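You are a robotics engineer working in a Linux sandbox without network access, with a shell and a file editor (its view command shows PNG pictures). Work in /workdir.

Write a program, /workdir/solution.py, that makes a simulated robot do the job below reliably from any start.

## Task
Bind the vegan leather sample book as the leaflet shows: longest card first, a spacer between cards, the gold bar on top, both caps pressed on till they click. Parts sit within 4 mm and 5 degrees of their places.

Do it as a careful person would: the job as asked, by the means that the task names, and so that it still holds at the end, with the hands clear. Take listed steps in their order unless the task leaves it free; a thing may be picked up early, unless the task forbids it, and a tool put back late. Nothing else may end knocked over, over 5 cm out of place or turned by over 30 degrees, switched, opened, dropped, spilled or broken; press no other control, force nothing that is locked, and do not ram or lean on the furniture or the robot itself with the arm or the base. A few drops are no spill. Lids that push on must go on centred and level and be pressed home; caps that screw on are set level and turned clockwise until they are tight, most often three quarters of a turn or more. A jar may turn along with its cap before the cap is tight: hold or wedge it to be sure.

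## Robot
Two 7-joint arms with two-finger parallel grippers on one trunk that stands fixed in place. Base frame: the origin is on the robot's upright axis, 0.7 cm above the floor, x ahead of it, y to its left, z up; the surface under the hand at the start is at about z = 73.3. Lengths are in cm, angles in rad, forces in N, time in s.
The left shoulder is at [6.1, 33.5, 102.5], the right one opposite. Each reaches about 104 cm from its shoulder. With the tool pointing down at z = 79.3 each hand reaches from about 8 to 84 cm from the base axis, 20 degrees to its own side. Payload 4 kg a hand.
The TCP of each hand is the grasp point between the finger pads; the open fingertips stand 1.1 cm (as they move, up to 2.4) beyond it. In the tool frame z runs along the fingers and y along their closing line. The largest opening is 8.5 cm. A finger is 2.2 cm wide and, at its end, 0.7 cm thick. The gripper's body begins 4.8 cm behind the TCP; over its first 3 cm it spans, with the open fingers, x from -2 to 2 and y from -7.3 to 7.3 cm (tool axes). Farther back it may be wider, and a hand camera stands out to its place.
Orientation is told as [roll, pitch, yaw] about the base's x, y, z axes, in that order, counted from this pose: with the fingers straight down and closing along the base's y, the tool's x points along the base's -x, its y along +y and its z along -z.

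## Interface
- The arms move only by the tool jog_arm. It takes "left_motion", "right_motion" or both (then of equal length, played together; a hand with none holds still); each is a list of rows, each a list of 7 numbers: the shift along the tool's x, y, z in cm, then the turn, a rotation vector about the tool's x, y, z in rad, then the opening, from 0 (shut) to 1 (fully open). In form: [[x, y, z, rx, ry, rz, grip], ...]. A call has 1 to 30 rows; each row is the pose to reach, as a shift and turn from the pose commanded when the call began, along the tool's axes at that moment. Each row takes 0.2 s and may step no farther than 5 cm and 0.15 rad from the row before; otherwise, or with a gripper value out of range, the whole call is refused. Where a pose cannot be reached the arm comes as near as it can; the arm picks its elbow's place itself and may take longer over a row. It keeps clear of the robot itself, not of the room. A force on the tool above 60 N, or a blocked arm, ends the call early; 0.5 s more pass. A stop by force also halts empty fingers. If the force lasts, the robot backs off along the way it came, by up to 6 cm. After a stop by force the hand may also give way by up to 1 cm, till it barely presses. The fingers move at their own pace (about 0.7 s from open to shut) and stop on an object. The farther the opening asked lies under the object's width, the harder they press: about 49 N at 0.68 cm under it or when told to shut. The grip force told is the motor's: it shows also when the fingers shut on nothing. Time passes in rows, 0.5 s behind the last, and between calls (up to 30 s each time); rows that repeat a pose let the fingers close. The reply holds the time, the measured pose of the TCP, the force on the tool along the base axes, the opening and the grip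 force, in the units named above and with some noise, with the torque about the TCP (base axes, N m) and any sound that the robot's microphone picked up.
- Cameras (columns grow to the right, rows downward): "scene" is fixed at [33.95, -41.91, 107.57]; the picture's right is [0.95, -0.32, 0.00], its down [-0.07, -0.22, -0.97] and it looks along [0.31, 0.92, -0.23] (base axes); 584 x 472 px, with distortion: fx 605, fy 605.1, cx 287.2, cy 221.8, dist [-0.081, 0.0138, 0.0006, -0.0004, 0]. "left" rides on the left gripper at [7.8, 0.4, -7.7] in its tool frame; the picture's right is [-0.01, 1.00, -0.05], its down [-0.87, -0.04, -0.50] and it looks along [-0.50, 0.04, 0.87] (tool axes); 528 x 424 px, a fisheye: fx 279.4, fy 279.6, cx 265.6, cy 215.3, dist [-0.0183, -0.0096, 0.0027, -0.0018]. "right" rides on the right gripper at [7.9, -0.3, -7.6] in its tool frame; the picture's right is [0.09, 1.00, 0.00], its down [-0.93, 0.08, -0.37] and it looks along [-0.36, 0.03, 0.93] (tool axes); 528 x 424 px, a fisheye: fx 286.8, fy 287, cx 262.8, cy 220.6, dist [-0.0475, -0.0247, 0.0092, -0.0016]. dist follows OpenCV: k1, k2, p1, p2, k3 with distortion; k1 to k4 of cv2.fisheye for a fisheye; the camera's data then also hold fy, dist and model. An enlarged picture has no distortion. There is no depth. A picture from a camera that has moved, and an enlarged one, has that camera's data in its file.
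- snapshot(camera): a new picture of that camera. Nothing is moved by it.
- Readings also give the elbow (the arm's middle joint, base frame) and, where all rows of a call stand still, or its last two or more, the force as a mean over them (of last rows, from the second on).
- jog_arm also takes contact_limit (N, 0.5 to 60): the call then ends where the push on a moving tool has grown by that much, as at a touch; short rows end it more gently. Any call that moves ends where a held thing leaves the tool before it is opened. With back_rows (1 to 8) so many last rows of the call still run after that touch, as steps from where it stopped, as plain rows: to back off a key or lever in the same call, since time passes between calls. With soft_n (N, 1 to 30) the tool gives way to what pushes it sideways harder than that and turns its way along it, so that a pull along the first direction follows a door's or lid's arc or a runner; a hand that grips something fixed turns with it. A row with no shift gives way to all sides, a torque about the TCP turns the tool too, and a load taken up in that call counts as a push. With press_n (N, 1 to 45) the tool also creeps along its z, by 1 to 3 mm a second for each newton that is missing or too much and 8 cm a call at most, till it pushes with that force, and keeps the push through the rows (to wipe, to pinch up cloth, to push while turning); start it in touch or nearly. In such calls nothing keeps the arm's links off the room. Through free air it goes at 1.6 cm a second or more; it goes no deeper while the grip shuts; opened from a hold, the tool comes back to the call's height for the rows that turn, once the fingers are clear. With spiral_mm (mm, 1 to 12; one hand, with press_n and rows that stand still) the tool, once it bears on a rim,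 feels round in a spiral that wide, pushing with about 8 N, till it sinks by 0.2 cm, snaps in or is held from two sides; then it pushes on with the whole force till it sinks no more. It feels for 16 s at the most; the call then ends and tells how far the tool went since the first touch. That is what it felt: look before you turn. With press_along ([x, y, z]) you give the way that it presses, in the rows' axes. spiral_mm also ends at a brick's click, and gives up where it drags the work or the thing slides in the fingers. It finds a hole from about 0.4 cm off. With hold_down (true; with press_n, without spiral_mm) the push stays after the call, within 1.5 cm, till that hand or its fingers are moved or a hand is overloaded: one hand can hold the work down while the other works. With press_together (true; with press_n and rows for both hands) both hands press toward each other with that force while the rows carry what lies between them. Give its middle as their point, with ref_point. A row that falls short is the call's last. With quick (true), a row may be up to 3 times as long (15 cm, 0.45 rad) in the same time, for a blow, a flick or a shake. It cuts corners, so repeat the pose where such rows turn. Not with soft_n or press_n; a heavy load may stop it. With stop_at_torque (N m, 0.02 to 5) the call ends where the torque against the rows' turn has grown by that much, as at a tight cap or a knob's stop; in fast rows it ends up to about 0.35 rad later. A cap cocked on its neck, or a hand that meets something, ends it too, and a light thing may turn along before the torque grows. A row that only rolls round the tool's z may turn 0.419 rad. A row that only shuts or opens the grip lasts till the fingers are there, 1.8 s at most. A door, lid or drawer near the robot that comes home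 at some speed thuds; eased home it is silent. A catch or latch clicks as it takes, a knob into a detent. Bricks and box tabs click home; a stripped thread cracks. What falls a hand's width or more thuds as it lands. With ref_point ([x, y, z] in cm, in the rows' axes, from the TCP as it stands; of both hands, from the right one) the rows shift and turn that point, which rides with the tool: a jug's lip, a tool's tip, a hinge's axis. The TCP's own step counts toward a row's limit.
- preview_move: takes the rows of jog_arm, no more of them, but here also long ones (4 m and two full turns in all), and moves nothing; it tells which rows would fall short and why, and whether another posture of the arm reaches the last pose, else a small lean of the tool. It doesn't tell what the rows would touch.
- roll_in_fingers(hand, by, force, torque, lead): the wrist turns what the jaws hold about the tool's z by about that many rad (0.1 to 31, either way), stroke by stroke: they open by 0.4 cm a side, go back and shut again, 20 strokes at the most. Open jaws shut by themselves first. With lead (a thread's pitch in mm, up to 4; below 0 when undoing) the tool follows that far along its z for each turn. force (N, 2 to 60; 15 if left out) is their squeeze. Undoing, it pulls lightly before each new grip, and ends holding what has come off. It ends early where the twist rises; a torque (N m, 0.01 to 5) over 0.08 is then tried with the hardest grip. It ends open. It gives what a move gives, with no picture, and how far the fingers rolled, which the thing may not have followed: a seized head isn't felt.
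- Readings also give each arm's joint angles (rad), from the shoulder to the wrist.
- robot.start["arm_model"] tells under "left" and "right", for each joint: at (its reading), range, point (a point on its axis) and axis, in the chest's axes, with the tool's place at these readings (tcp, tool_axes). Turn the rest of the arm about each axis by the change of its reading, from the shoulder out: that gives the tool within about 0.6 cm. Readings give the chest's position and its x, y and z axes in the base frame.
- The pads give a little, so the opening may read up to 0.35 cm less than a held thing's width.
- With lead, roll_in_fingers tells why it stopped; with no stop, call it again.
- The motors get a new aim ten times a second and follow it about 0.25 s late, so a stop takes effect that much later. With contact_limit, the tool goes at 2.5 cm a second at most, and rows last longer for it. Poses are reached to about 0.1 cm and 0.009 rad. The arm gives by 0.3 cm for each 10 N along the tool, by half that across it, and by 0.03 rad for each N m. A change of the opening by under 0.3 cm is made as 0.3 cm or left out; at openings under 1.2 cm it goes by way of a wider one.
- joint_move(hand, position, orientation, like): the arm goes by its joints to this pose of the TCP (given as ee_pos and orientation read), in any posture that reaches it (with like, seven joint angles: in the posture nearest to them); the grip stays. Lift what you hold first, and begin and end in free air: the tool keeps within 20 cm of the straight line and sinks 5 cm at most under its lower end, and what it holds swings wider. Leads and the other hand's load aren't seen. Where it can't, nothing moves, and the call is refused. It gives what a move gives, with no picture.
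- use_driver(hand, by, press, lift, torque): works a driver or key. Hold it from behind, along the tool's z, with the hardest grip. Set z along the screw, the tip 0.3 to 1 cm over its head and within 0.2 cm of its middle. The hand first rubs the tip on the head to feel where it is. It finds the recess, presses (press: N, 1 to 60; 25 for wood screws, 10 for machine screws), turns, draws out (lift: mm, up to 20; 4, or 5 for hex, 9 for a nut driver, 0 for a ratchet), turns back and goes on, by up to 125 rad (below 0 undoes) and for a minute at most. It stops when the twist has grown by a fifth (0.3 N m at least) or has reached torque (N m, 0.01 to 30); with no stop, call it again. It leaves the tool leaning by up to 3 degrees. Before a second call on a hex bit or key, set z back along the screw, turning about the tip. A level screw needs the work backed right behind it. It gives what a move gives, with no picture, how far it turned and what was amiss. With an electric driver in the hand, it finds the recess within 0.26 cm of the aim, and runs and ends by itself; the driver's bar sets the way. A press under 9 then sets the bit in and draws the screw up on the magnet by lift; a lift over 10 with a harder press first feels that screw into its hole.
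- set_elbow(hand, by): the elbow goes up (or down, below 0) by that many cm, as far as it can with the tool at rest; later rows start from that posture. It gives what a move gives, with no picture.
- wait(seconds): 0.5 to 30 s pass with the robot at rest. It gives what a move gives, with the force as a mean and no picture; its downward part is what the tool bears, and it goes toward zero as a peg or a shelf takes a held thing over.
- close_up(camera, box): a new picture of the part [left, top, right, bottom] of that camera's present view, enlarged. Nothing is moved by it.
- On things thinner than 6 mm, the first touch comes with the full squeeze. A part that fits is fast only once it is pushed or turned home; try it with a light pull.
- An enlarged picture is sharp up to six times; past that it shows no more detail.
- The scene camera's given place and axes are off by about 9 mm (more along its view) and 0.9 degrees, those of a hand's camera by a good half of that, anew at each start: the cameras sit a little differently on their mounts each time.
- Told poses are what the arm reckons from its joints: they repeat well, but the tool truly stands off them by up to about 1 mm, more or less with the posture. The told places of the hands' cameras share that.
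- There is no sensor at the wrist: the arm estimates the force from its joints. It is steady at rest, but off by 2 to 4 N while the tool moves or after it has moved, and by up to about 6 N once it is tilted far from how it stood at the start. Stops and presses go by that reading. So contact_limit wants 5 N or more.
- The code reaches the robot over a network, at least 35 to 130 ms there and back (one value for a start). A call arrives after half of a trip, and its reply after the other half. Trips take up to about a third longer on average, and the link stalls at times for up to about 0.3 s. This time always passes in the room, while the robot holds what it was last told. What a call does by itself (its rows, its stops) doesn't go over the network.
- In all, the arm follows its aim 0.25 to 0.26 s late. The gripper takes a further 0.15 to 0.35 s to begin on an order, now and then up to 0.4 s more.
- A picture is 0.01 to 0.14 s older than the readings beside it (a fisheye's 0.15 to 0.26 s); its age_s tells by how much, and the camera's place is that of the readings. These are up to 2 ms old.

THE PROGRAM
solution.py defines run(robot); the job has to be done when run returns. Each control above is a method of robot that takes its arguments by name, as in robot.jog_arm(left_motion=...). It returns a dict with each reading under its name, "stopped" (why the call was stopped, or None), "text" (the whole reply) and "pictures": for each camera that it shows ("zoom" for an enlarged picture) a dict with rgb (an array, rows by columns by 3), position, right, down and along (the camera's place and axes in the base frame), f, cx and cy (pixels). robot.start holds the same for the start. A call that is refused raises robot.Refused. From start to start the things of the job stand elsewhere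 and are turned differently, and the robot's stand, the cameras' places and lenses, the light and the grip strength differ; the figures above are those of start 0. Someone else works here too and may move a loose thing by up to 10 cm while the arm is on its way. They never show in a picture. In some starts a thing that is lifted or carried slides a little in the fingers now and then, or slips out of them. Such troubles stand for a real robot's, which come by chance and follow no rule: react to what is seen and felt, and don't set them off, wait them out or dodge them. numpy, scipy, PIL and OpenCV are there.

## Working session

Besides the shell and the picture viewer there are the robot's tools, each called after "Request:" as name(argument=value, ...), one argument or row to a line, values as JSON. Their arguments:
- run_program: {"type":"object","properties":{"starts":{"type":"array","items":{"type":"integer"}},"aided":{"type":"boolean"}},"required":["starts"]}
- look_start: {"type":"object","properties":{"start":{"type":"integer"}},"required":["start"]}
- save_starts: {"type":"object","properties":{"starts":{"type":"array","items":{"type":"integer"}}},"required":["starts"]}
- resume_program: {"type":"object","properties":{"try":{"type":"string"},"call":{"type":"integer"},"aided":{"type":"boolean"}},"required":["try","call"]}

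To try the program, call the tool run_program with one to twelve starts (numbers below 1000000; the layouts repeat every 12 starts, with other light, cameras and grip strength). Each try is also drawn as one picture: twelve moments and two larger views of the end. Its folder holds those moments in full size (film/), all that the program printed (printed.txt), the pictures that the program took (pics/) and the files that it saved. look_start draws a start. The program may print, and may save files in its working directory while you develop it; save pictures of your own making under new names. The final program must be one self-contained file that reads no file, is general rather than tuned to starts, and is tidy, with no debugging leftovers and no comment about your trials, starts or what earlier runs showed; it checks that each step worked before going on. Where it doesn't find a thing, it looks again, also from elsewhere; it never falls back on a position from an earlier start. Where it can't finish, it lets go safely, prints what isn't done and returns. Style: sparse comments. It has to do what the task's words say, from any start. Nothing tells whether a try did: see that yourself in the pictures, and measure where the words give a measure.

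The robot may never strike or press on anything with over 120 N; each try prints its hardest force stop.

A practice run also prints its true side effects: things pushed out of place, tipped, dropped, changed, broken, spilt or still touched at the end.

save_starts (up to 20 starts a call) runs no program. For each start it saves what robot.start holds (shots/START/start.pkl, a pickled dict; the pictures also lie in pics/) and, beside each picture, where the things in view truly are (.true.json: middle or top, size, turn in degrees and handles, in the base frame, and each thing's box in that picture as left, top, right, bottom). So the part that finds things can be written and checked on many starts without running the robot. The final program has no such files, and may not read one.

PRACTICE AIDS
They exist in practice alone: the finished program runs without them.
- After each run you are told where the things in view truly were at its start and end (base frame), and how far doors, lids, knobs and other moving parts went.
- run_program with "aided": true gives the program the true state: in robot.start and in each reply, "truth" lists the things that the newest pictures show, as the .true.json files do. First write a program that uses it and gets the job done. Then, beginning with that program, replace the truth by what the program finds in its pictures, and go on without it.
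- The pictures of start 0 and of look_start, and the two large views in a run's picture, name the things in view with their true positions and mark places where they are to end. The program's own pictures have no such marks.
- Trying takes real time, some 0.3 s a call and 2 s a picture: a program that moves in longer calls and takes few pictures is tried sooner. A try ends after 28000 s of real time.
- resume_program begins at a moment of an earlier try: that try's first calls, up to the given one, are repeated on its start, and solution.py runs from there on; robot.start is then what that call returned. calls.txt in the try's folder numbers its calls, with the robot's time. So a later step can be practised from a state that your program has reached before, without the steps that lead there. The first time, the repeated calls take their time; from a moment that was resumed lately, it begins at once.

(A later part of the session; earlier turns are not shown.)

Request:
run_program(
  starts=[0,1,2,3,5,6,7,8,9,10,11],
  aided=true,
)

```text
start 0: the program ran to its end; ended at 83 s after 52 calls; force stops 0; side effects: none; picture: runs/006_start0/film.png
truly, at the start (base frame, cm): sample book base middle [80.7, 35.2, 76.9], turned -86.0 degrees; cork sample card middle [74.2, 61.5, 75.3], turned -111.0 degrees; spacer strip middle [60.4, 45.5, 75.2], turned -23.0 degrees; vinyl sample card middle [71.4, 20.1, 75.3], turned -107.0 degrees; spacer strip middle [58.8, 41.4, 75.2], turned -16.0 degrees; pineapple sample card middle [69.3, 11.1, 75.3], turned -107.0 degrees; spacer strip middle [57.0, 37.3, 75.2], turned -11.0 degrees; grape sample card middle [72.7, 52.2, 75.3], turned -111.0 degrees; spacer strip middle [55.4, 32.4, 75.2], turned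 174.0 degrees; cactus sample card middle [57.1, 24.5, 75.3], turned -107.0 degrees; spacer strip middle [67.2, 42.8, 75.2], turned -12.0 degrees; mushroom sample card middle [61.4, 66.4, 75.3], turned -111.0 degrees; spacer strip middle [65.0, 38.4, 75.2], turned 164.0 degrees; algae sample card middle [55.6, 15.3, 75.3], turned -107.0 degrees; spacer strip middle [63.4, 33.9, 75.2], turned 147.0 degrees; apple sample card middle [59.2, 57.4, 75.3], turned -111.0 degrees
truly, at the end (base frame, cm): sample book base middle [80.7, 35.2, 76.9], turned -86.0 degrees; cork sample card middle [74.2, 61.5, 75.3], turned -111.0 degrees; spacer strip middle [60.4, 45.5, 75.2], turned -23.0 degrees; vinyl sample card middle [71.4, 20.1, 75.3], turned -107.0 degrees; spacer strip middle [58.8, 41.4, 75.2], turned -16.0 degrees; pineapple sample card middle [69.3, 11.1, 75.3], turned -107.0 degrees; spacer strip middle [57.0, 37.3, 75.2], turned -11.0 degrees; grape sample card middle [72.7, 52.2, 75.3], turned -111.0 degrees; spacer strip middle [55.4, 32.4, 75.2], turned 174.0 degrees; cactus sample card middle [57.1, 24.5, 75.3], turned -107.0 degrees; spacer strip middle [67.2, 42.8, 75.2], turned -12.0 degrees; mushroom sample card middle [61.4, 66.4, 75.3], turned -111.0 degrees; spacer strip middle [65.0, 38.4, 75.2], turned 164.0 degrees; algae sample card middle [55.6, 15.3, 75.3], turned -107.0 degrees; spacer strip middle [63.4, 33.9, 75.2], turned 147.0 degrees; apple sample card middle [59.2, 57.4, 75.3], turned -111.0 degrees
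go [ 33. -20. 106.] err [ 0.   -0.04  0.02] [0.002 0.    0.   ] None [0.552, -0.016, 0.108, 1.829, 0.0, 1.328, 2.698] [0.6, 0.7, 1.5] 8.52
go [85.19 35.48 91.63] err [ 0.01  0.03 -0.01] [0. 0. 0.] None [-0.016, 0.927, 0.024, 0.946, -0.002, 0.744, -0.04] [-0.3, -1.3, -0.1] 8.52

start 1: the program ran to its end; ended at 84 s after 52 calls; force stops 0; side effects: none; picture: runs/006_start1/film.png
truly, at the start (base frame, cm): sample book base middle [76.3, 41.0, 78.1], turned -83.0 degrees; cork sample card middle [71.2, 65.7, 76.6], turned -89.0 degrees; spacer strip middle [54.2, 48.8, 76.5], turned -16.0 degrees; vinyl sample card middle [69.9, 22.0, 76.6], turned -103.0 degrees; spacer strip middle [52.6, 43.6, 76.5], turned -20.0 degrees; pineapple sample card middle [68.4, 13.1, 76.6], turned -103.0 degrees; spacer strip middle [51.0, 39.2, 76.5], turned -34.0 degrees; grape sample card middle [73.3, 56.7, 76.6], turned -89.0 degrees; spacer strip middle [49.6, 34.9, 76.5], turned -2.0 degrees; cactus sample card middle [55.6, 25.3, 76.6], turned -103.0 degrees; spacer strip middle [61.2, 46.4, 76.5], turned 147.0 degrees; mushroom sample card middle [57.8, 65.4, 76.6], turned -89.0 degrees; spacer strip middle [59.5, 42.1, 76.5], turned -14.0 degrees; algae sample card middle [54.8, 16.3, 76.6], turned -103.0 degrees; spacer strip middle [57.6, 36.9, 76.5], turned 172.0 degrees; apple sample card middle [59.2, 56.4, 76.6], turned -89.0 degrees
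truly, at the end (base frame, cm): sample book base middle [76.3, 41.0, 78.1], turned -83.0 degrees; cork sample card middle [71.2, 65.7, 76.6], turned -89.0 degrees; spacer strip middle [54.2, 48.8, 76.5], turned -16.0 degrees; vinyl sample card middle [69.9, 22.0, 76.6], turned -103.0 degrees; spacer strip middle [52.6, 43.6, 76.5], turned -20.0 degrees; pineapple sample card middle [68.4, 13.1, 76.6], turned -103.0 degrees; spacer strip middle [51.0, 39.2, 76.5], turned -34.0 degrees; grape sample card middle [73.3, 56.7, 76.6], turned -89.0 degrees; spacer strip middle [49.6, 34.9, 76.5], turned -2.0 degrees; cactus sample card middle [55.6, 25.3, 76.6], turned -103.0 degrees; spacer strip middle [61.2, 46.4, 76.5], turned 147.0 degrees; mushroom sample card middle [57.8, 65.4, 76.6], turned -89.0 degrees; spacer strip middle [59.5, 42.1, 76.5], turned -14.0 degrees; algae sample card middle [54.8, 16.3, 76.6], turned -103.0 degrees; spacer strip middle [57.6, 36.9, 76.5], turned 172.0 degrees; apple sample card middle [59.2, 56.4, 76.6], turned -89.0 degrees
go [ 33. -20. 106.] err [ 0.02 -0.08  0.04] [ 0.002 -0.     0.   ] None [0.555, -0.019, 0.11, 1.833, 0.002, 1.323, 2.697] [0.2, 0.6, -0.3] 8.53
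go [80.44 41.5  92.53] err [-0.04  0.02 -0.1 ] [0.001 0.002 0.001] None [-0.108, 0.812, 0.012, 1.157, -0.009, 0.654, 0.002] [-0.7, -2.8, -0.9] 8.53

start 2: the program ran to its end; ended at 89 s after 52 calls; force stops 0; side effects: none; picture: runs/006_start2/film.png
truly, at the start (base frame, cm): sample book base middle [71.7, 49.5, 77.4], turned -109.0 degrees; cork sample card middle [67.7, 73.0, 75.6], turned -93.0 degrees; spacer strip middle [48.5, 55.5, 75.3], turned -153.0 degrees; vinyl sample card middle [68.8, 31.6, 75.6], turned -84.0 degrees; spacer strip middle [48.6, 49.8, 75.3], turned 164.0 degrees; pineapple sample card middle [70.4, 22.3, 75.6], turned -84.0 degrees; spacer strip middle [48.3, 45.0, 75.3], turned 175.0 degrees; grape sample card middle [69.3, 63.5, 75.6], turned -93.0 degrees; spacer strip middle [48.0, 39.3, 75.3], turned 179.0 degrees; cactus sample card middle [52.1, 29.9, 75.6], turned -84.0 degrees; spacer strip middle [56.2, 55.5, 75.3], turned 171.0 degrees; mushroom sample card middle [52.4, 73.7, 75.6], turned -93.0 degrees; spacer strip middle [56.4, 50.1, 75.3], turned 5.0 degrees; algae sample card middle [54.4, 20.7, 75.6], turned -84.0 degrees; spacer strip middle [56.3, 44.2, 75.3], turned 174.0 degrees; apple sample card middle [53.3, 64.3, 75.6], turned -93.0 degrees
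truly, at the end (base frame, cm): sample book base middle [71.7, 49.5, 77.4], turned -109.0 degrees; cork sample card middle [67.7, 73.0, 75.6], turned -93.0 degrees; spacer strip middle [48.5, 55.5, 75.3], turned -153.0 degrees; vinyl sample card middle [68.8, 31.6, 75.6], turned -84.0 degrees; spacer strip middle [48.6, 49.8, 75.3], turned 164.0 degrees; pineapple sample card middle [70.4, 22.3, 75.6], turned -84.0 degrees; spacer strip middle [48.3, 45.0, 75.3], turned 175.0 degrees; grape sample card middle [69.3, 63.5, 75.6], turned -93.0 degrees; spacer strip middle [48.0, 39.3, 75.3], turned 179.0 degrees; cactus sample card middle [52.1, 29.9, 75.6], turned -84.0 degrees; spacer strip middle [56.2, 55.5, 75.3], turned 171.0 degrees; mushroom sample card middle [52.4, 73.7, 75.6], turned -93.0 degrees; spacer strip middle [56.4, 50.1, 75.3], turned 5.0 degrees; algae sample card middle [54.4, 20.7, 75.6], turned -84.0 degrees; spacer strip middle [56.3, 44.2, 75.3], turned 174.0 degrees; apple sample card middle [53.3, 64.3, 75.6], turned -93.0 degrees
go [ 33. -20. 106.] err [ 0.03 -0.02 -0.04] [0.002 0.    0.   ] None [0.482, -0.014, 0.038, 1.829, 0.0, 1.326, 2.7] [1.0, -0.8, 0.1] 8.53
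go [76.24 47.93 92.15] err [ 0.04 -0.06  0.1 ] [-0.     0.002 -0.   ] None [-0.428, 0.815, -0.166, 1.171, -0.284, 0.766, 0.838] [0.0, 0.2, -1.4] 8.53

start 3: the program ran to its end; ended at 84 s after 52 calls; force stops 0; side effects: none; picture: runs/006_start3/film.png
truly, at the start (base frame, cm): sample book base middle [69.3, 52.2, 77.5], turned -75.0 degrees; cork sample card middle [55.6, 79.7, 75.9], turned -70.0 degrees; spacer strip middle [47.2, 56.1, 76.0], turned -154.0 degrees; vinyl sample card middle [69.6, 37.0, 75.9], turned -78.0 degrees; spacer strip middle [48.5, 51.6, 76.0], turned -164.0 degrees; pineapple sample card middle [72.1, 28.9, 75.9], turned -78.0 degrees; spacer strip middle [48.7, 46.9, 76.0], turned 7.0 degrees; grape sample card middle [60.5, 72.5, 75.9], turned -70.0 degrees; spacer strip middle [49.0, 42.6, 76.0], turned -4.0 degrees; cactus sample card middle [53.4, 33.6, 75.9], turned -78.0 degrees; spacer strip middle [55.4, 57.0, 76.0], turned 155.0 degrees; mushroom sample card middle [41.4, 74.4, 75.9], turned -70.0 degrees; spacer strip middle [55.4, 53.0, 76.0], turned -22.0 degrees; algae sample card middle [56.5, 25.6, 75.9], turned -78.0 degrees; spacer strip middle [56.3, 48.3, 76.0], turned -16.0 degrees; apple sample card middle [45.6, 67.0, 75.9], turned -70.0 degrees
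truly, at the end (base frame, cm): sample book base middle [69.3, 52.2, 77.5], turned -75.0 degrees; cork sample card middle [55.6, 79.7, 75.9], turned -70.0 degrees; spacer strip middle [47.2, 56.1, 76.0], turned -154.0 degrees; vinyl sample card middle [69.6, 37.0, 75.9], turned -78.0 degrees; spacer strip middle [48.5, 51.6, 76.0], turned -164.0 degrees; pineapple sample card middle [72.1, 28.9, 75.9], turned -78.0 degrees; spacer strip middle [48.7, 46.9, 76.0], turned 7.0 degrees; grape sample card middle [60.5, 72.5, 75.9], turned -70.0 degrees; spacer strip middle [49.0, 42.6, 76.0], turned -4.0 degrees; cactus sample card middle [53.4, 33.6, 75.9], turned -78.0 degrees; spacer strip middle [55.4, 57.0, 76.0], turned 155.0 degrees; mushroom sample card middle [41.4, 74.4, 75.9], turned -70.0 degrees; spacer strip middle [55.4, 53.0, 76.0], turned -22.0 degrees; algae sample card middle [56.5, 25.6, 75.9], turned -78.0 degrees; spacer strip middle [56.3, 48.3, 76.0], turned -16.0 degrees; apple sample card middle [45.6, 67.0, 75.9], turned -70.0 degrees
go [ 33. -20. 106.] err [ 0.   -0.05  0.06] [ 0.001 -0.    -0.002] None [0.555, -0.019, 0.112, 1.833, 0.0, 1.326, 2.698] [2.5, -0.5, 0.5] 8.52
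go [73.3  53.27 91.9 ] err [-0.07 -0.05 -0.04] [-0.001  0.002  0.   ] None [-0.318, 0.714, -0.024, 1.379, -0.012, 0.529, 0.049] [-1.4, -1.4, -2.4] 8.52

start 5: the program ran to its end; ended at 82 s after 52 calls; force stops 0; side effects: none; picture: runs/006_start5/film.png
truly, at the start (base frame, cm): sample book base middle [75.2, 43.6, 77.5], turned -86.0 degrees; cork sample card middle [71.0, 72.6, 75.6], turned -86.0 degrees; spacer strip middle [53.3, 52.5, 75.4], turned 177.0 degrees; vinyl sample card middle [74.3, 30.0, 75.6], turned -94.0 degrees; spacer strip middle [53.9, 47.6, 75.4], turned -17.0 degrees; pineapple sample card middle [74.3, 21.2, 75.6], turned -94.0 degrees; spacer strip middle [54.3, 43.1, 75.4], turned 179.0 degrees; grape sample card middle [73.7, 64.1, 75.6], turned -86.0 degrees; spacer strip middle [54.9, 38.4, 75.4], turned -175.0 degrees; cactus sample card middle [57.9, 31.2, 75.7], turned -94.0 degrees; spacer strip middle [60.9, 53.2, 75.4], turned -159.0 degrees; mushroom sample card middle [56.0, 71.6, 75.6], turned -86.0 degrees; spacer strip middle [61.0, 48.8, 75.4], turned 1.0 degrees; algae sample card middle [58.6, 22.4, 75.6], turned -94.0 degrees; spacer strip middle [61.8, 43.8, 75.4], turned -177.0 degrees; apple sample card middle [57.9, 63.0, 75.6], turned -86.0 degrees
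truly, at the end (base frame, cm): sample book base middle [75.2, 43.6, 77.5], turned -86.0 degrees; cork sample card middle [71.0, 72.6, 75.6], turned -86.0 degrees; spacer strip middle [53.3, 52.5, 75.4], turned 177.0 degrees; vinyl sample card middle [74.3, 30.0, 75.6], turned -94.0 degrees; spacer strip middle [53.9, 47.6, 75.4], turned -17.0 degrees; pineapple sample card middle [74.3, 21.2, 75.6], turned -94.0 degrees; spacer strip middle [54.3, 43.1, 75.4], turned 179.0 degrees; grape sample card middle [73.7, 64.1, 75.6], turned -86.0 degrees; spacer strip middle [54.9, 38.4, 75.4], turned -175.0 degrees; cactus sample card middle [57.9, 31.2, 75.7], turned -94.0 degrees; spacer strip middle [60.9, 53.2, 75.4], turned -159.0 degrees; mushroom sample card middle [56.0, 71.6, 75.6], turned -86.0 degrees; spacer strip middle [61.0, 48.8, 75.4], turned 1.0 degrees; algae sample card middle [58.6, 22.4, 75.6], turned -94.0 degrees; spacer strip middle [61.8, 43.8, 75.4], turned -177.0 degrees; apple sample card middle [57.9, 63.0, 75.6], turned -86.0 degrees
go [ 33. -20. 106.] err [-0.02 -0.04  0.02] [0.002 0.    0.   ] None [0.56, -0.017, 0.119, 1.833, 0.0, 1.325, 2.698] [0.4, -1.1, -1.1] 8.5
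go [80.14 43.98 92.41] err [ 0.06  0.   -0.07] [-0.     0.001  0.   ] None [-0.175, 0.813, -0.01, 1.159, -0.068, 0.648, 0.145] [1.0, 0.4, 1.4] 8.5

start 6: the program ran to its end; ended at 84 s after 52 calls; force stops 0; side effects: none; picture: runs/006_start6/film.png
truly, at the start (base frame, cm): sample book base middle [74.8, 40.9, 77.4], turned -75.0 degrees; cork sample card middle [70.9, 65.2, 75.6], turned -93.0 degrees; spacer strip middle [53.0, 50.8, 75.6], turned -5.0 degrees; vinyl sample card middle [70.4, 24.3, 75.6], turned -100.0 degrees; spacer strip middle [52.4, 46.3, 75.6], turned 177.0 degrees; pineapple sample card middle [69.5, 15.0, 75.6], turned -100.0 degrees; spacer strip middle [52.0, 41.4, 75.6], turned -173.0 degrees; grape sample card middle [72.4, 55.8, 75.6], turned -93.0 degrees; spacer strip middle [52.0, 36.6, 75.6], turned -20.0 degrees; cactus sample card middle [55.7, 26.8, 75.6], turned -100.0 degrees; spacer strip middle [59.7, 50.2, 75.6], turned 174.0 degrees; mushroom sample card middle [57.3, 65.9, 75.6], turned -93.0 degrees; spacer strip middle [59.2, 45.5, 75.6], turned 168.0 degrees; algae sample card middle [55.4, 17.4, 75.6], turned -100.0 degrees; spacer strip middle [58.9, 40.3, 75.6], turned -2.0 degrees; apple sample card middle [58.1, 56.5, 75.6], turned -93.0 degrees
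truly, at the end (base frame, cm): sample book base middle [74.8, 40.9, 77.4], turned -75.0 degrees; cork sample card middle [70.9, 65.2, 75.6], turned -93.0 degrees; spacer strip middle [53.0, 50.8, 75.6], turned -5.0 degrees; vinyl sample card middle [70.4, 24.3, 75.6], turned -100.0 degrees; spacer strip middle [52.4, 46.3, 75.6], turned 177.0 degrees; pineapple sample card middle [69.5, 15.0, 75.6], turned -100.0 degrees; spacer strip middle [52.0, 41.4, 75.6], turned -173.0 degrees; grape sample card middle [72.4, 55.8, 75.6], turned -93.0 degrees; spacer strip middle [52.0, 36.6, 75.6], turned -20.0 degrees; cactus sample card middle [55.7, 26.8, 75.6], turned -100.0 degrees; spacer strip middle [59.7, 50.2, 75.6], turned 174.0 degrees; mushroom sample card middle [57.3, 65.9, 75.6], turned -93.0 degrees; spacer strip middle [59.2, 45.5, 75.6], turned 168.0 degrees; algae sample card middle [55.4, 17.4, 75.6], turned -100.0 degrees; spacer strip middle [58.9, 40.3, 75.6], turned -2.0 degrees; apple sample card middle [58.1, 56.5, 75.6], turned -93.0 degrees
go [ 33. -20. 106.] err [-0.03 -0.04  0.07] [0.002 0.    0.   ] None [0.534, -0.017, 0.093, 1.829, 0.0, 1.328, 2.698] [0.6, 1.3, 0.4] 8.53
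go [79.01 42.07 91.89] err [-0.06 -0.03 -0.02] [-0.     0.001 -0.   ] None [-0.073, 0.787, 0.037, 1.227, 0.094, 0.614, -0.23] [-0.9, 0.6, -0.6] 8.53

start 7: the program ran to its end; ended at 89 s after 51 calls; force stops 0; side effects: none; picture: runs/006_start7/film.png
truly, at the start (base frame, cm): sample book base middle [76.4, 45.9, 77.4], turned -165.0 degrees; cork sample card middle [68.5, 75.3, 75.7], turned -81.0 degrees; spacer strip middle [49.4, 53.2, 75.5], turned -155.0 degrees; vinyl sample card middle [65.5, 31.1, 75.7], turned -85.0 degrees; spacer strip middle [50.4, 47.7, 75.5], turned -168.0 degrees; pineapple sample card middle [66.9, 22.0, 75.7], turned -85.0 degrees; spacer strip middle [51.2, 43.6, 75.5], turned 19.0 degrees; grape sample card middle [71.9, 66.6, 75.7], turned -81.0 degrees; spacer strip middle [52.6, 38.6, 75.5], turned -11.0 degrees; cactus sample card middle [49.2, 29.7, 75.7], turned -85.0 degrees; spacer strip middle [57.0, 55.0, 75.5], turned 178.0 degrees; mushroom sample card middle [53.7, 73.0, 75.7], turned -81.0 degrees; spacer strip middle [57.8, 50.1, 75.5], turned -176.0 degrees; algae sample card middle [51.3, 20.7, 75.7], turned -85.0 degrees; spacer strip middle [58.8, 45.0, 75.5], turned 13.0 degrees; apple sample card middle [56.4, 64.2, 75.7], turned -81.0 degrees
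truly, at the end (base frame, cm): sample book base middle [76.4, 45.9, 77.4], turned -165.0 degrees; cork sample card middle [68.5, 75.3, 75.7], turned -81.0 degrees; spacer strip middle [49.4, 53.2, 75.5], turned -155.0 degrees; vinyl sample card middle [65.5, 31.1, 75.7], turned -85.0 degrees; spacer strip middle [50.4, 47.7, 75.5], turned -168.0 degrees; pineapple sample card middle [66.9, 22.0, 75.7], turned -85.0 degrees; spacer strip middle [51.2, 43.6, 75.5], turned 19.0 degrees; grape sample card middle [71.9, 66.6, 75.7], turned -81.0 degrees; spacer strip middle [52.6, 38.6, 75.5], turned -11.0 degrees; cactus sample card middle [49.2, 29.7, 75.7], turned -85.0 degrees; spacer strip middle [57.0, 55.0, 75.5], turned 178.0 degrees; mushroom sample card middle [53.7, 73.0, 75.7], turned -81.0 degrees; spacer strip middle [57.8, 50.1, 75.5], turned -176.0 degrees; algae sample card middle [51.3, 20.7, 75.7], turned -85.0 degrees; spacer strip middle [58.8, 45.0, 75.5], turned 13.0 degrees; apple sample card middle [56.4, 64.2, 75.7], turned -81.0 degrees
go [ 33. -20. 106.] err [ 0.01 -0.07  0.04] [0.002 0.    0.   ] None [0.538, -0.017, 0.096, 1.831, 0.0, 1.326, 2.698] [-1.2, 0.3, 1.0] 8.51
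REFUSED [74.95585324 51.28962907 93.        ] [-0.41  1.31  1.38  0.11 -1.89  1.88  1.68] 1.0857852596347466 it found no way there; nothing moved
go [77.51 41.66 92.01] err [ 0.   -0.01 -0.04] [ 0.001 -0.001  0.001] None [-0.351, 1.29, -0.209, 0.147, -0.325, 1.719, 1.55] [-0.9, -1.5, 1.6] 8.51

start 8: the program ran to its end; ended at 87 s after 51 calls; force stops 0; side effects: none; picture: runs/006_start8/film.png
truly, at the start (base frame, cm): sample book base middle [71.4, 50.2, 78.6], turned -175.0 degrees; cork sample card middle [67.0, 73.2, 76.9], turned -93.0 degrees; spacer strip middle [45.3, 54.8, 76.8], turned 24.0 degrees; vinyl sample card middle [69.1, 35.5, 76.9], turned -80.0 degrees; spacer strip middle [47.3, 50.3, 76.8], turned 14.0 degrees; pineapple sample card middle [71.3, 27.1, 76.9], turned -80.0 degrees; spacer strip middle [49.1, 44.6, 76.8], turned 20.0 degrees; grape sample card middle [68.5, 64.5, 76.9], turned -93.0 degrees; spacer strip middle [50.9, 39.7, 76.8], turned 18.0 degrees; cactus sample card middle [53.9, 32.8, 76.9], turned -80.0 degrees; spacer strip middle [51.6, 57.6, 76.8], turned -163.0 degrees; mushroom sample card middle [52.8, 73.9, 76.9], turned -93.0 degrees; spacer strip middle [53.7, 52.6, 76.8], turned 41.0 degrees; algae sample card middle [56.6, 24.5, 76.9], turned -80.0 degrees; spacer strip middle [55.7, 47.2, 76.8], turned -137.0 degrees; apple sample card middle [53.7, 65.2, 76.9], turned -93.0 degrees
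truly, at the end (base frame, cm): sample book base middle [71.4, 50.2, 78.6], turned -175.0 degrees; cork sample card middle [67.0, 73.2, 76.9], turned -93.0 degrees; spacer strip middle [45.3, 54.8, 76.8], turned 24.0 degrees; vinyl sample card middle [69.1, 35.5, 76.9], turned -80.0 degrees; spacer strip middle [47.3, 50.3, 76.8], turned 14.0 degrees; pineapple sample card middle [71.3, 27.1, 76.9], turned -80.0 degrees; spacer strip middle [49.1, 44.6, 76.8], turned 20.0 degrees; grape sample card middle [68.5, 64.5, 76.9], turned -93.0 degrees; spacer strip middle [50.9, 39.7, 76.8], turned 18.0 degrees; cactus sample card middle [53.9, 32.8, 76.9], turned -80.0 degrees; spacer strip middle [51.6, 57.6, 76.8], turned -163.0 degrees; mushroom sample card middle [52.8, 73.9, 76.9], turned -93.0 degrees; spacer strip middle [53.7, 52.6, 76.8], turned 41.0 degrees; algae sample card middle [56.6, 24.5, 76.9], turned -80.0 degrees; spacer strip middle [55.7, 47.2, 76.8], turned -137.0 degrees; apple sample card middle [53.7, 65.2, 76.9], turned -93.0 degrees
go [ 33. -20. 106.] err [ 0.03 -0.01 -0.03] [ 0.002 -0.     0.   ] None [0.552, -0.016, 0.106, 1.831, 0.0, 1.325, 2.697] [2.1, 0.4, -1.9] 8.51
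REFUSED [70.90674127 55.83797306 94.1       ] [-0.5   1.28  0.9   0.11 -1.39  1.96  1.91] 2.1664906562369306 it found no way there; nothing moved
go [71.77 45.87 93.08] err [-0.02 -0.03 -0.06] [ 0.001 -0.001  0.001] None [-0.445, 1.194, -0.206, 0.332, -0.318, 1.761, 1.796] [0.2, -1.5, 1.4] 8.51

start 9: the program ran to its end; ended at 86 s after 52 calls; force stops 0; side effects: none; picture: runs/006_start9/film.png
truly, at the start (base frame, cm): sample book base middle [66.9, 51.9, 77.3], turned -103.0 degrees; cork sample card middle [70.0, 78.5, 75.7], turned -91.0 degrees; spacer strip middle [43.1, 58.9, 75.5], turned 9.0 degrees; vinyl sample card middle [70.2, 34.6, 75.7], turned -85.0 degrees; spacer strip middle [42.9, 53.7, 75.5], turned -12.0 degrees; pineapple sample card middle [71.8, 25.0, 75.7], turned -85.0 degrees; spacer strip middle [42.3, 48.7, 75.5], turned -7.0 degrees; grape sample card middle [71.6, 68.8, 75.7], turned -91.0 degrees; spacer strip middle [42.3, 43.8, 75.5], turned -4.0 degrees; cactus sample card middle [55.7, 33.2, 75.7], turned -85.0 degrees; spacer strip middle [50.6, 58.3, 75.5], turned -173.0 degrees; mushroom sample card middle [56.6, 78.7, 75.7], turned -91.0 degrees; spacer strip middle [50.4, 53.3, 75.5], turned 24.0 degrees; algae sample card middle [57.9, 23.7, 75.7], turned -85.0 degrees; spacer strip middle [49.3, 48.4, 75.5], turned -176.0 degrees; apple sample card middle [57.7, 69.0, 75.7], turned -91.0 degrees
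truly, at the end (base frame, cm): sample book base middle [66.9, 51.9, 77.3], turned -103.0 degrees; cork sample card middle [70.0, 78.5, 75.7], turned -91.0 degrees; spacer strip middle [43.1, 58.9, 75.5], turned 9.0 degrees; vinyl sample card middle [70.2, 34.6, 75.7], turned -85.0 degrees; spacer strip middle [42.9, 53.7, 75.5], turned -12.0 degrees; pineapple sample card middle [71.8, 25.0, 75.7], turned -85.0 degrees; spacer strip middle [42.3, 48.7, 75.5], turned -7.0 degrees; grape sample card middle [71.6, 68.8, 75.7], turned -91.0 degrees; spacer strip middle [42.3, 43.8, 75.5], turned -4.0 degrees; cactus sample card middle [55.7, 33.2, 75.7], turned -85.0 degrees; spacer strip middle [50.6, 58.3, 75.5], turned -173.0 degrees; mushroom sample card middle [56.6, 78.7, 75.7], turned -91.0 degrees; spacer strip middle [50.4, 53.3, 75.5], turned 24.0 degrees; algae sample card middle [57.9, 23.7, 75.7], turned -85.0 degrees; spacer strip middle [49.3, 48.4, 75.5], turned -176.0 degrees; apple sample card middle [57.7, 69.0, 75.7], turned -91.0 degrees
go [ 33. -20. 106.] err [-0.07 -0.06  0.04] [ 0.004  0.    -0.002] None [0.565, -0.021, 0.122, 1.834, 0.0, 1.325, 2.698] [0.8, 2.2, 1.8] 8.53
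go [71.15 50.95 91.91] err [-0.04 -0.07 -0.04] [ 0.002 -0.004  0.   ] None [-0.518, 0.717, -0.197, 1.389, -0.288, 0.63, 0.822] [0.7, -1.8, -0.7] 8.53

start 10: the program ran to its end; ended at 91 s after 52 calls; force stops 0; side effects: none; picture: runs/006_start10/film.png
truly, at the start (base frame, cm): sample book base middle [68.4, 55.4, 78.4], turned -86.0 degrees; cork sample card middle [70.0, 79.2, 76.4], turned -86.0 degrees; spacer strip middle [43.8, 58.4, 76.4], turned -172.0 degrees; vinyl sample card middle [69.3, 38.4, 76.4], turned -84.0 degrees; spacer strip middle [43.8, 53.2, 76.4], turned 174.0 degrees; pineapple sample card middle [70.8, 29.7, 76.4], turned -84.0 degrees; spacer strip middle [44.4, 48.5, 76.4], turned 2.0 degrees; grape sample card middle [72.5, 70.5, 76.4], turned -86.0 degrees; spacer strip middle [44.6, 44.3, 76.4], turned 170.0 degrees; cactus sample card middle [54.5, 37.0, 76.4], turned -84.0 degrees; spacer strip middle [50.9, 58.4, 76.4], turned 178.0 degrees; mushroom sample card middle [56.4, 78.2, 76.4], turned -86.0 degrees; spacer strip middle [51.4, 54.3, 76.4], turned 2.0 degrees; algae sample card middle [56.6, 28.3, 76.4], turned -84.0 degrees; spacer strip middle [51.5, 49.3, 76.4], turned 5.0 degrees; apple sample card middle [58.2, 69.5, 76.4], turned -86.0 degrees
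truly, at the end (base frame, cm): sample book base middle [68.4, 55.4, 78.4], turned -86.0 degrees; cork sample card middle [70.0, 79.2, 76.4], turned -86.0 degrees; spacer strip middle [43.8, 58.4, 76.4], turned -172.0 degrees; vinyl sample card middle [69.3, 38.4, 76.4], turned -84.0 degrees; spacer strip middle [43.8, 53.2, 76.4], turned 174.0 degrees; pineapple sample card middle [70.8, 29.7, 76.4], turned -84.0 degrees; spacer strip middle [44.4, 48.5, 76.4], turned 2.0 degrees; grape sample card middle [72.5, 70.5, 76.4], turned -86.0 degrees; spacer strip middle [44.6, 44.3, 76.4], turned 170.0 degrees; cactus sample card middle [54.5, 37.0, 76.4], turned -84.0 degrees; spacer strip middle [50.9, 58.4, 76.4], turned 178.0 degrees; mushroom sample card middle [56.4, 78.2, 76.4], turned -86.0 degrees; spacer strip middle [51.4, 54.3, 76.4], turned 2.0 degrees; algae sample card middle [56.6, 28.3, 76.4], turned -84.0 degrees; spacer strip middle [51.5, 49.3, 76.4], turned 5.0 degrees; apple sample card middle [58.2, 69.5, 76.4], turned -86.0 degrees
go [ 33. -20. 106.] err [ 0.01  0.01 -0.02] [ 0.002 -0.002  0.   ] None [0.545, -0.017, 0.101, 1.833, 0.0, 1.325, 2.698] [0.0, 0.1, 0.6] 8.51
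go [73.27 55.75 93.37] err [ 0.04  0.03 -0.03] [0. 0. 0.] None [-0.454, 0.731, -0.103, 1.299, -0.162, 0.621, 0.435] [0.4, 0.2, -0.4] 8.51

start 11: the program ran to its end; ended at 88 s after 52 calls; force stops 0; side effects: none; picture: runs/006_start11/film.png
truly, at the start (base frame, cm): sample book base middle [70.0, 46.5, 78.0], turned -101.0 degrees; cork sample card middle [64.7, 73.6, 76.6], turned -96.0 degrees; spacer strip middle [45.8, 53.8, 76.3], turned 11.0 degrees; vinyl sample card middle [68.6, 31.7, 76.6], turned -87.0 degrees; spacer strip middle [46.9, 49.1, 76.3], turned 14.0 degrees; pineapple sample card middle [69.6, 22.4, 76.6], turned -87.0 degrees; spacer strip middle [48.1, 43.6, 76.3], turned -157.0 degrees; grape sample card middle [65.5, 64.0, 76.6], turned -96.0 degrees; spacer strip middle [48.3, 38.3, 76.3], turned 20.0 degrees; cactus sample card middle [53.9, 31.0, 76.6], turned -87.0 degrees; spacer strip middle [53.1, 54.9, 76.3], turned -10.0 degrees; mushroom sample card middle [51.3, 75.1, 76.6], turned -96.0 degrees; spacer strip middle [53.8, 50.1, 76.3], turned 32.0 degrees; algae sample card middle [55.5, 21.7, 76.6], turned -87.0 degrees; spacer strip middle [55.6, 44.9, 76.3], turned 35.0 degrees; apple sample card middle [51.4, 65.6, 76.6], turned -96.0 degrees
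truly, at the end (base frame, cm): sample book base middle [70.0, 46.5, 78.0], turned -101.0 degrees; cork sample card middle [64.7, 73.6, 76.6], turned -96.0 degrees; spacer strip middle [45.8, 53.8, 76.3], turned 11.0 degrees; vinyl sample card middle [68.6, 31.7, 76.6], turned -87.0 degrees; spacer strip middle [46.9, 49.1, 76.3], turned 14.0 degrees; pineapple sample card middle [69.6, 22.4, 76.6], turned -87.0 degrees; spacer strip middle [48.1, 43.6, 76.3], turned -157.0 degrees; grape sample card middle [65.5, 64.0, 76.6], turned -96.0 degrees; spacer strip middle [48.3, 38.3, 76.3], turned 20.0 degrees; cactus sample card middle [53.9, 31.0, 76.6], turned -87.0 degrees; spacer strip middle [53.1, 54.9, 76.3], turned -10.0 degrees; mushroom sample card middle [51.3, 75.1, 76.6], turned -96.0 degrees; spacer strip middle [53.8, 50.1, 76.3], turned 32.0 degrees; algae sample card middle [55.5, 21.7, 76.6], turned -87.0 degrees; spacer strip middle [55.6, 44.9, 76.3], turned 35.0 degrees; apple sample card middle [51.4, 65.6, 76.6], turned -96.0 degrees
go [ 33. -20. 106.] err [-0.02 -0.06 -0.02] [ 0.005  0.002 -0.002] None [0.487, -0.016, 0.047, 1.831, -0.002, 1.326, 2.702] [0.5, 0.4, 0.8] 8.52
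go [74.13 45.7  92.5 ] err [-0.03  0.    0.02] [-0.002  0.001  0.001] None [-0.379, 0.723, -0.161, 1.351, -0.218, 0.614, 0.623] [0.1, 1.1, -1.6] 8.52
```

```bash
cd /workdir; cat > tmp/data.py <<'E'
import pickle,glob,numpy as np,cv2
def load():
    D={}
    for f in sorted(glob.glob('/workdir/runs/006_start*/ex.pkl'))+['/workdir/runs/005_start16/ex.pkl']:
        D[int(f.split('start')[1].split('/')[0])]=pickle.load(open(f,'rb'))
    return dict(sorted(D.items()))
def grid(ims,n,out='/workdir/tmp/a.png',labels=None):
    H=max(i.shape[0] for i in ims);W=max(i.shape[1] for i in ims)
    M=np.zeros((H*((len(ims)+n-1)//n),W*n,3),np.uint8)
    for k,i in enumerate(ims):
        y,x=k//n*H,k%n*W
        if i.ndim==2: i=np.dstack([i]*3)
        M[y:y+i.shape[0],x:x+i.shape[1]]=np.clip(i[:,:,::-1],0,255)
        if labels is not None: cv2.putText(M,str(labels[k]),(x+4,y+14),0,0.45,(0,0,255),1)
    cv2.imwrite(out,M)
E
python3 - <<'E'
import sys;sys.path.insert(0,'tmp')
from data import *
D=load()
ims=[];lb=[]
for s,P in D.items():
    for p in [p for p in P if p['tag']=='posts']+[[p for p in P if p['tag']=='survey'][3]]: ims.append(cv2.resize(p['rgb'],(300,300),interpolation=cv2.INTER_AREA));lb.append(s)
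grid(ims,6,labels=lb)
E
```

```text
(no output)
```

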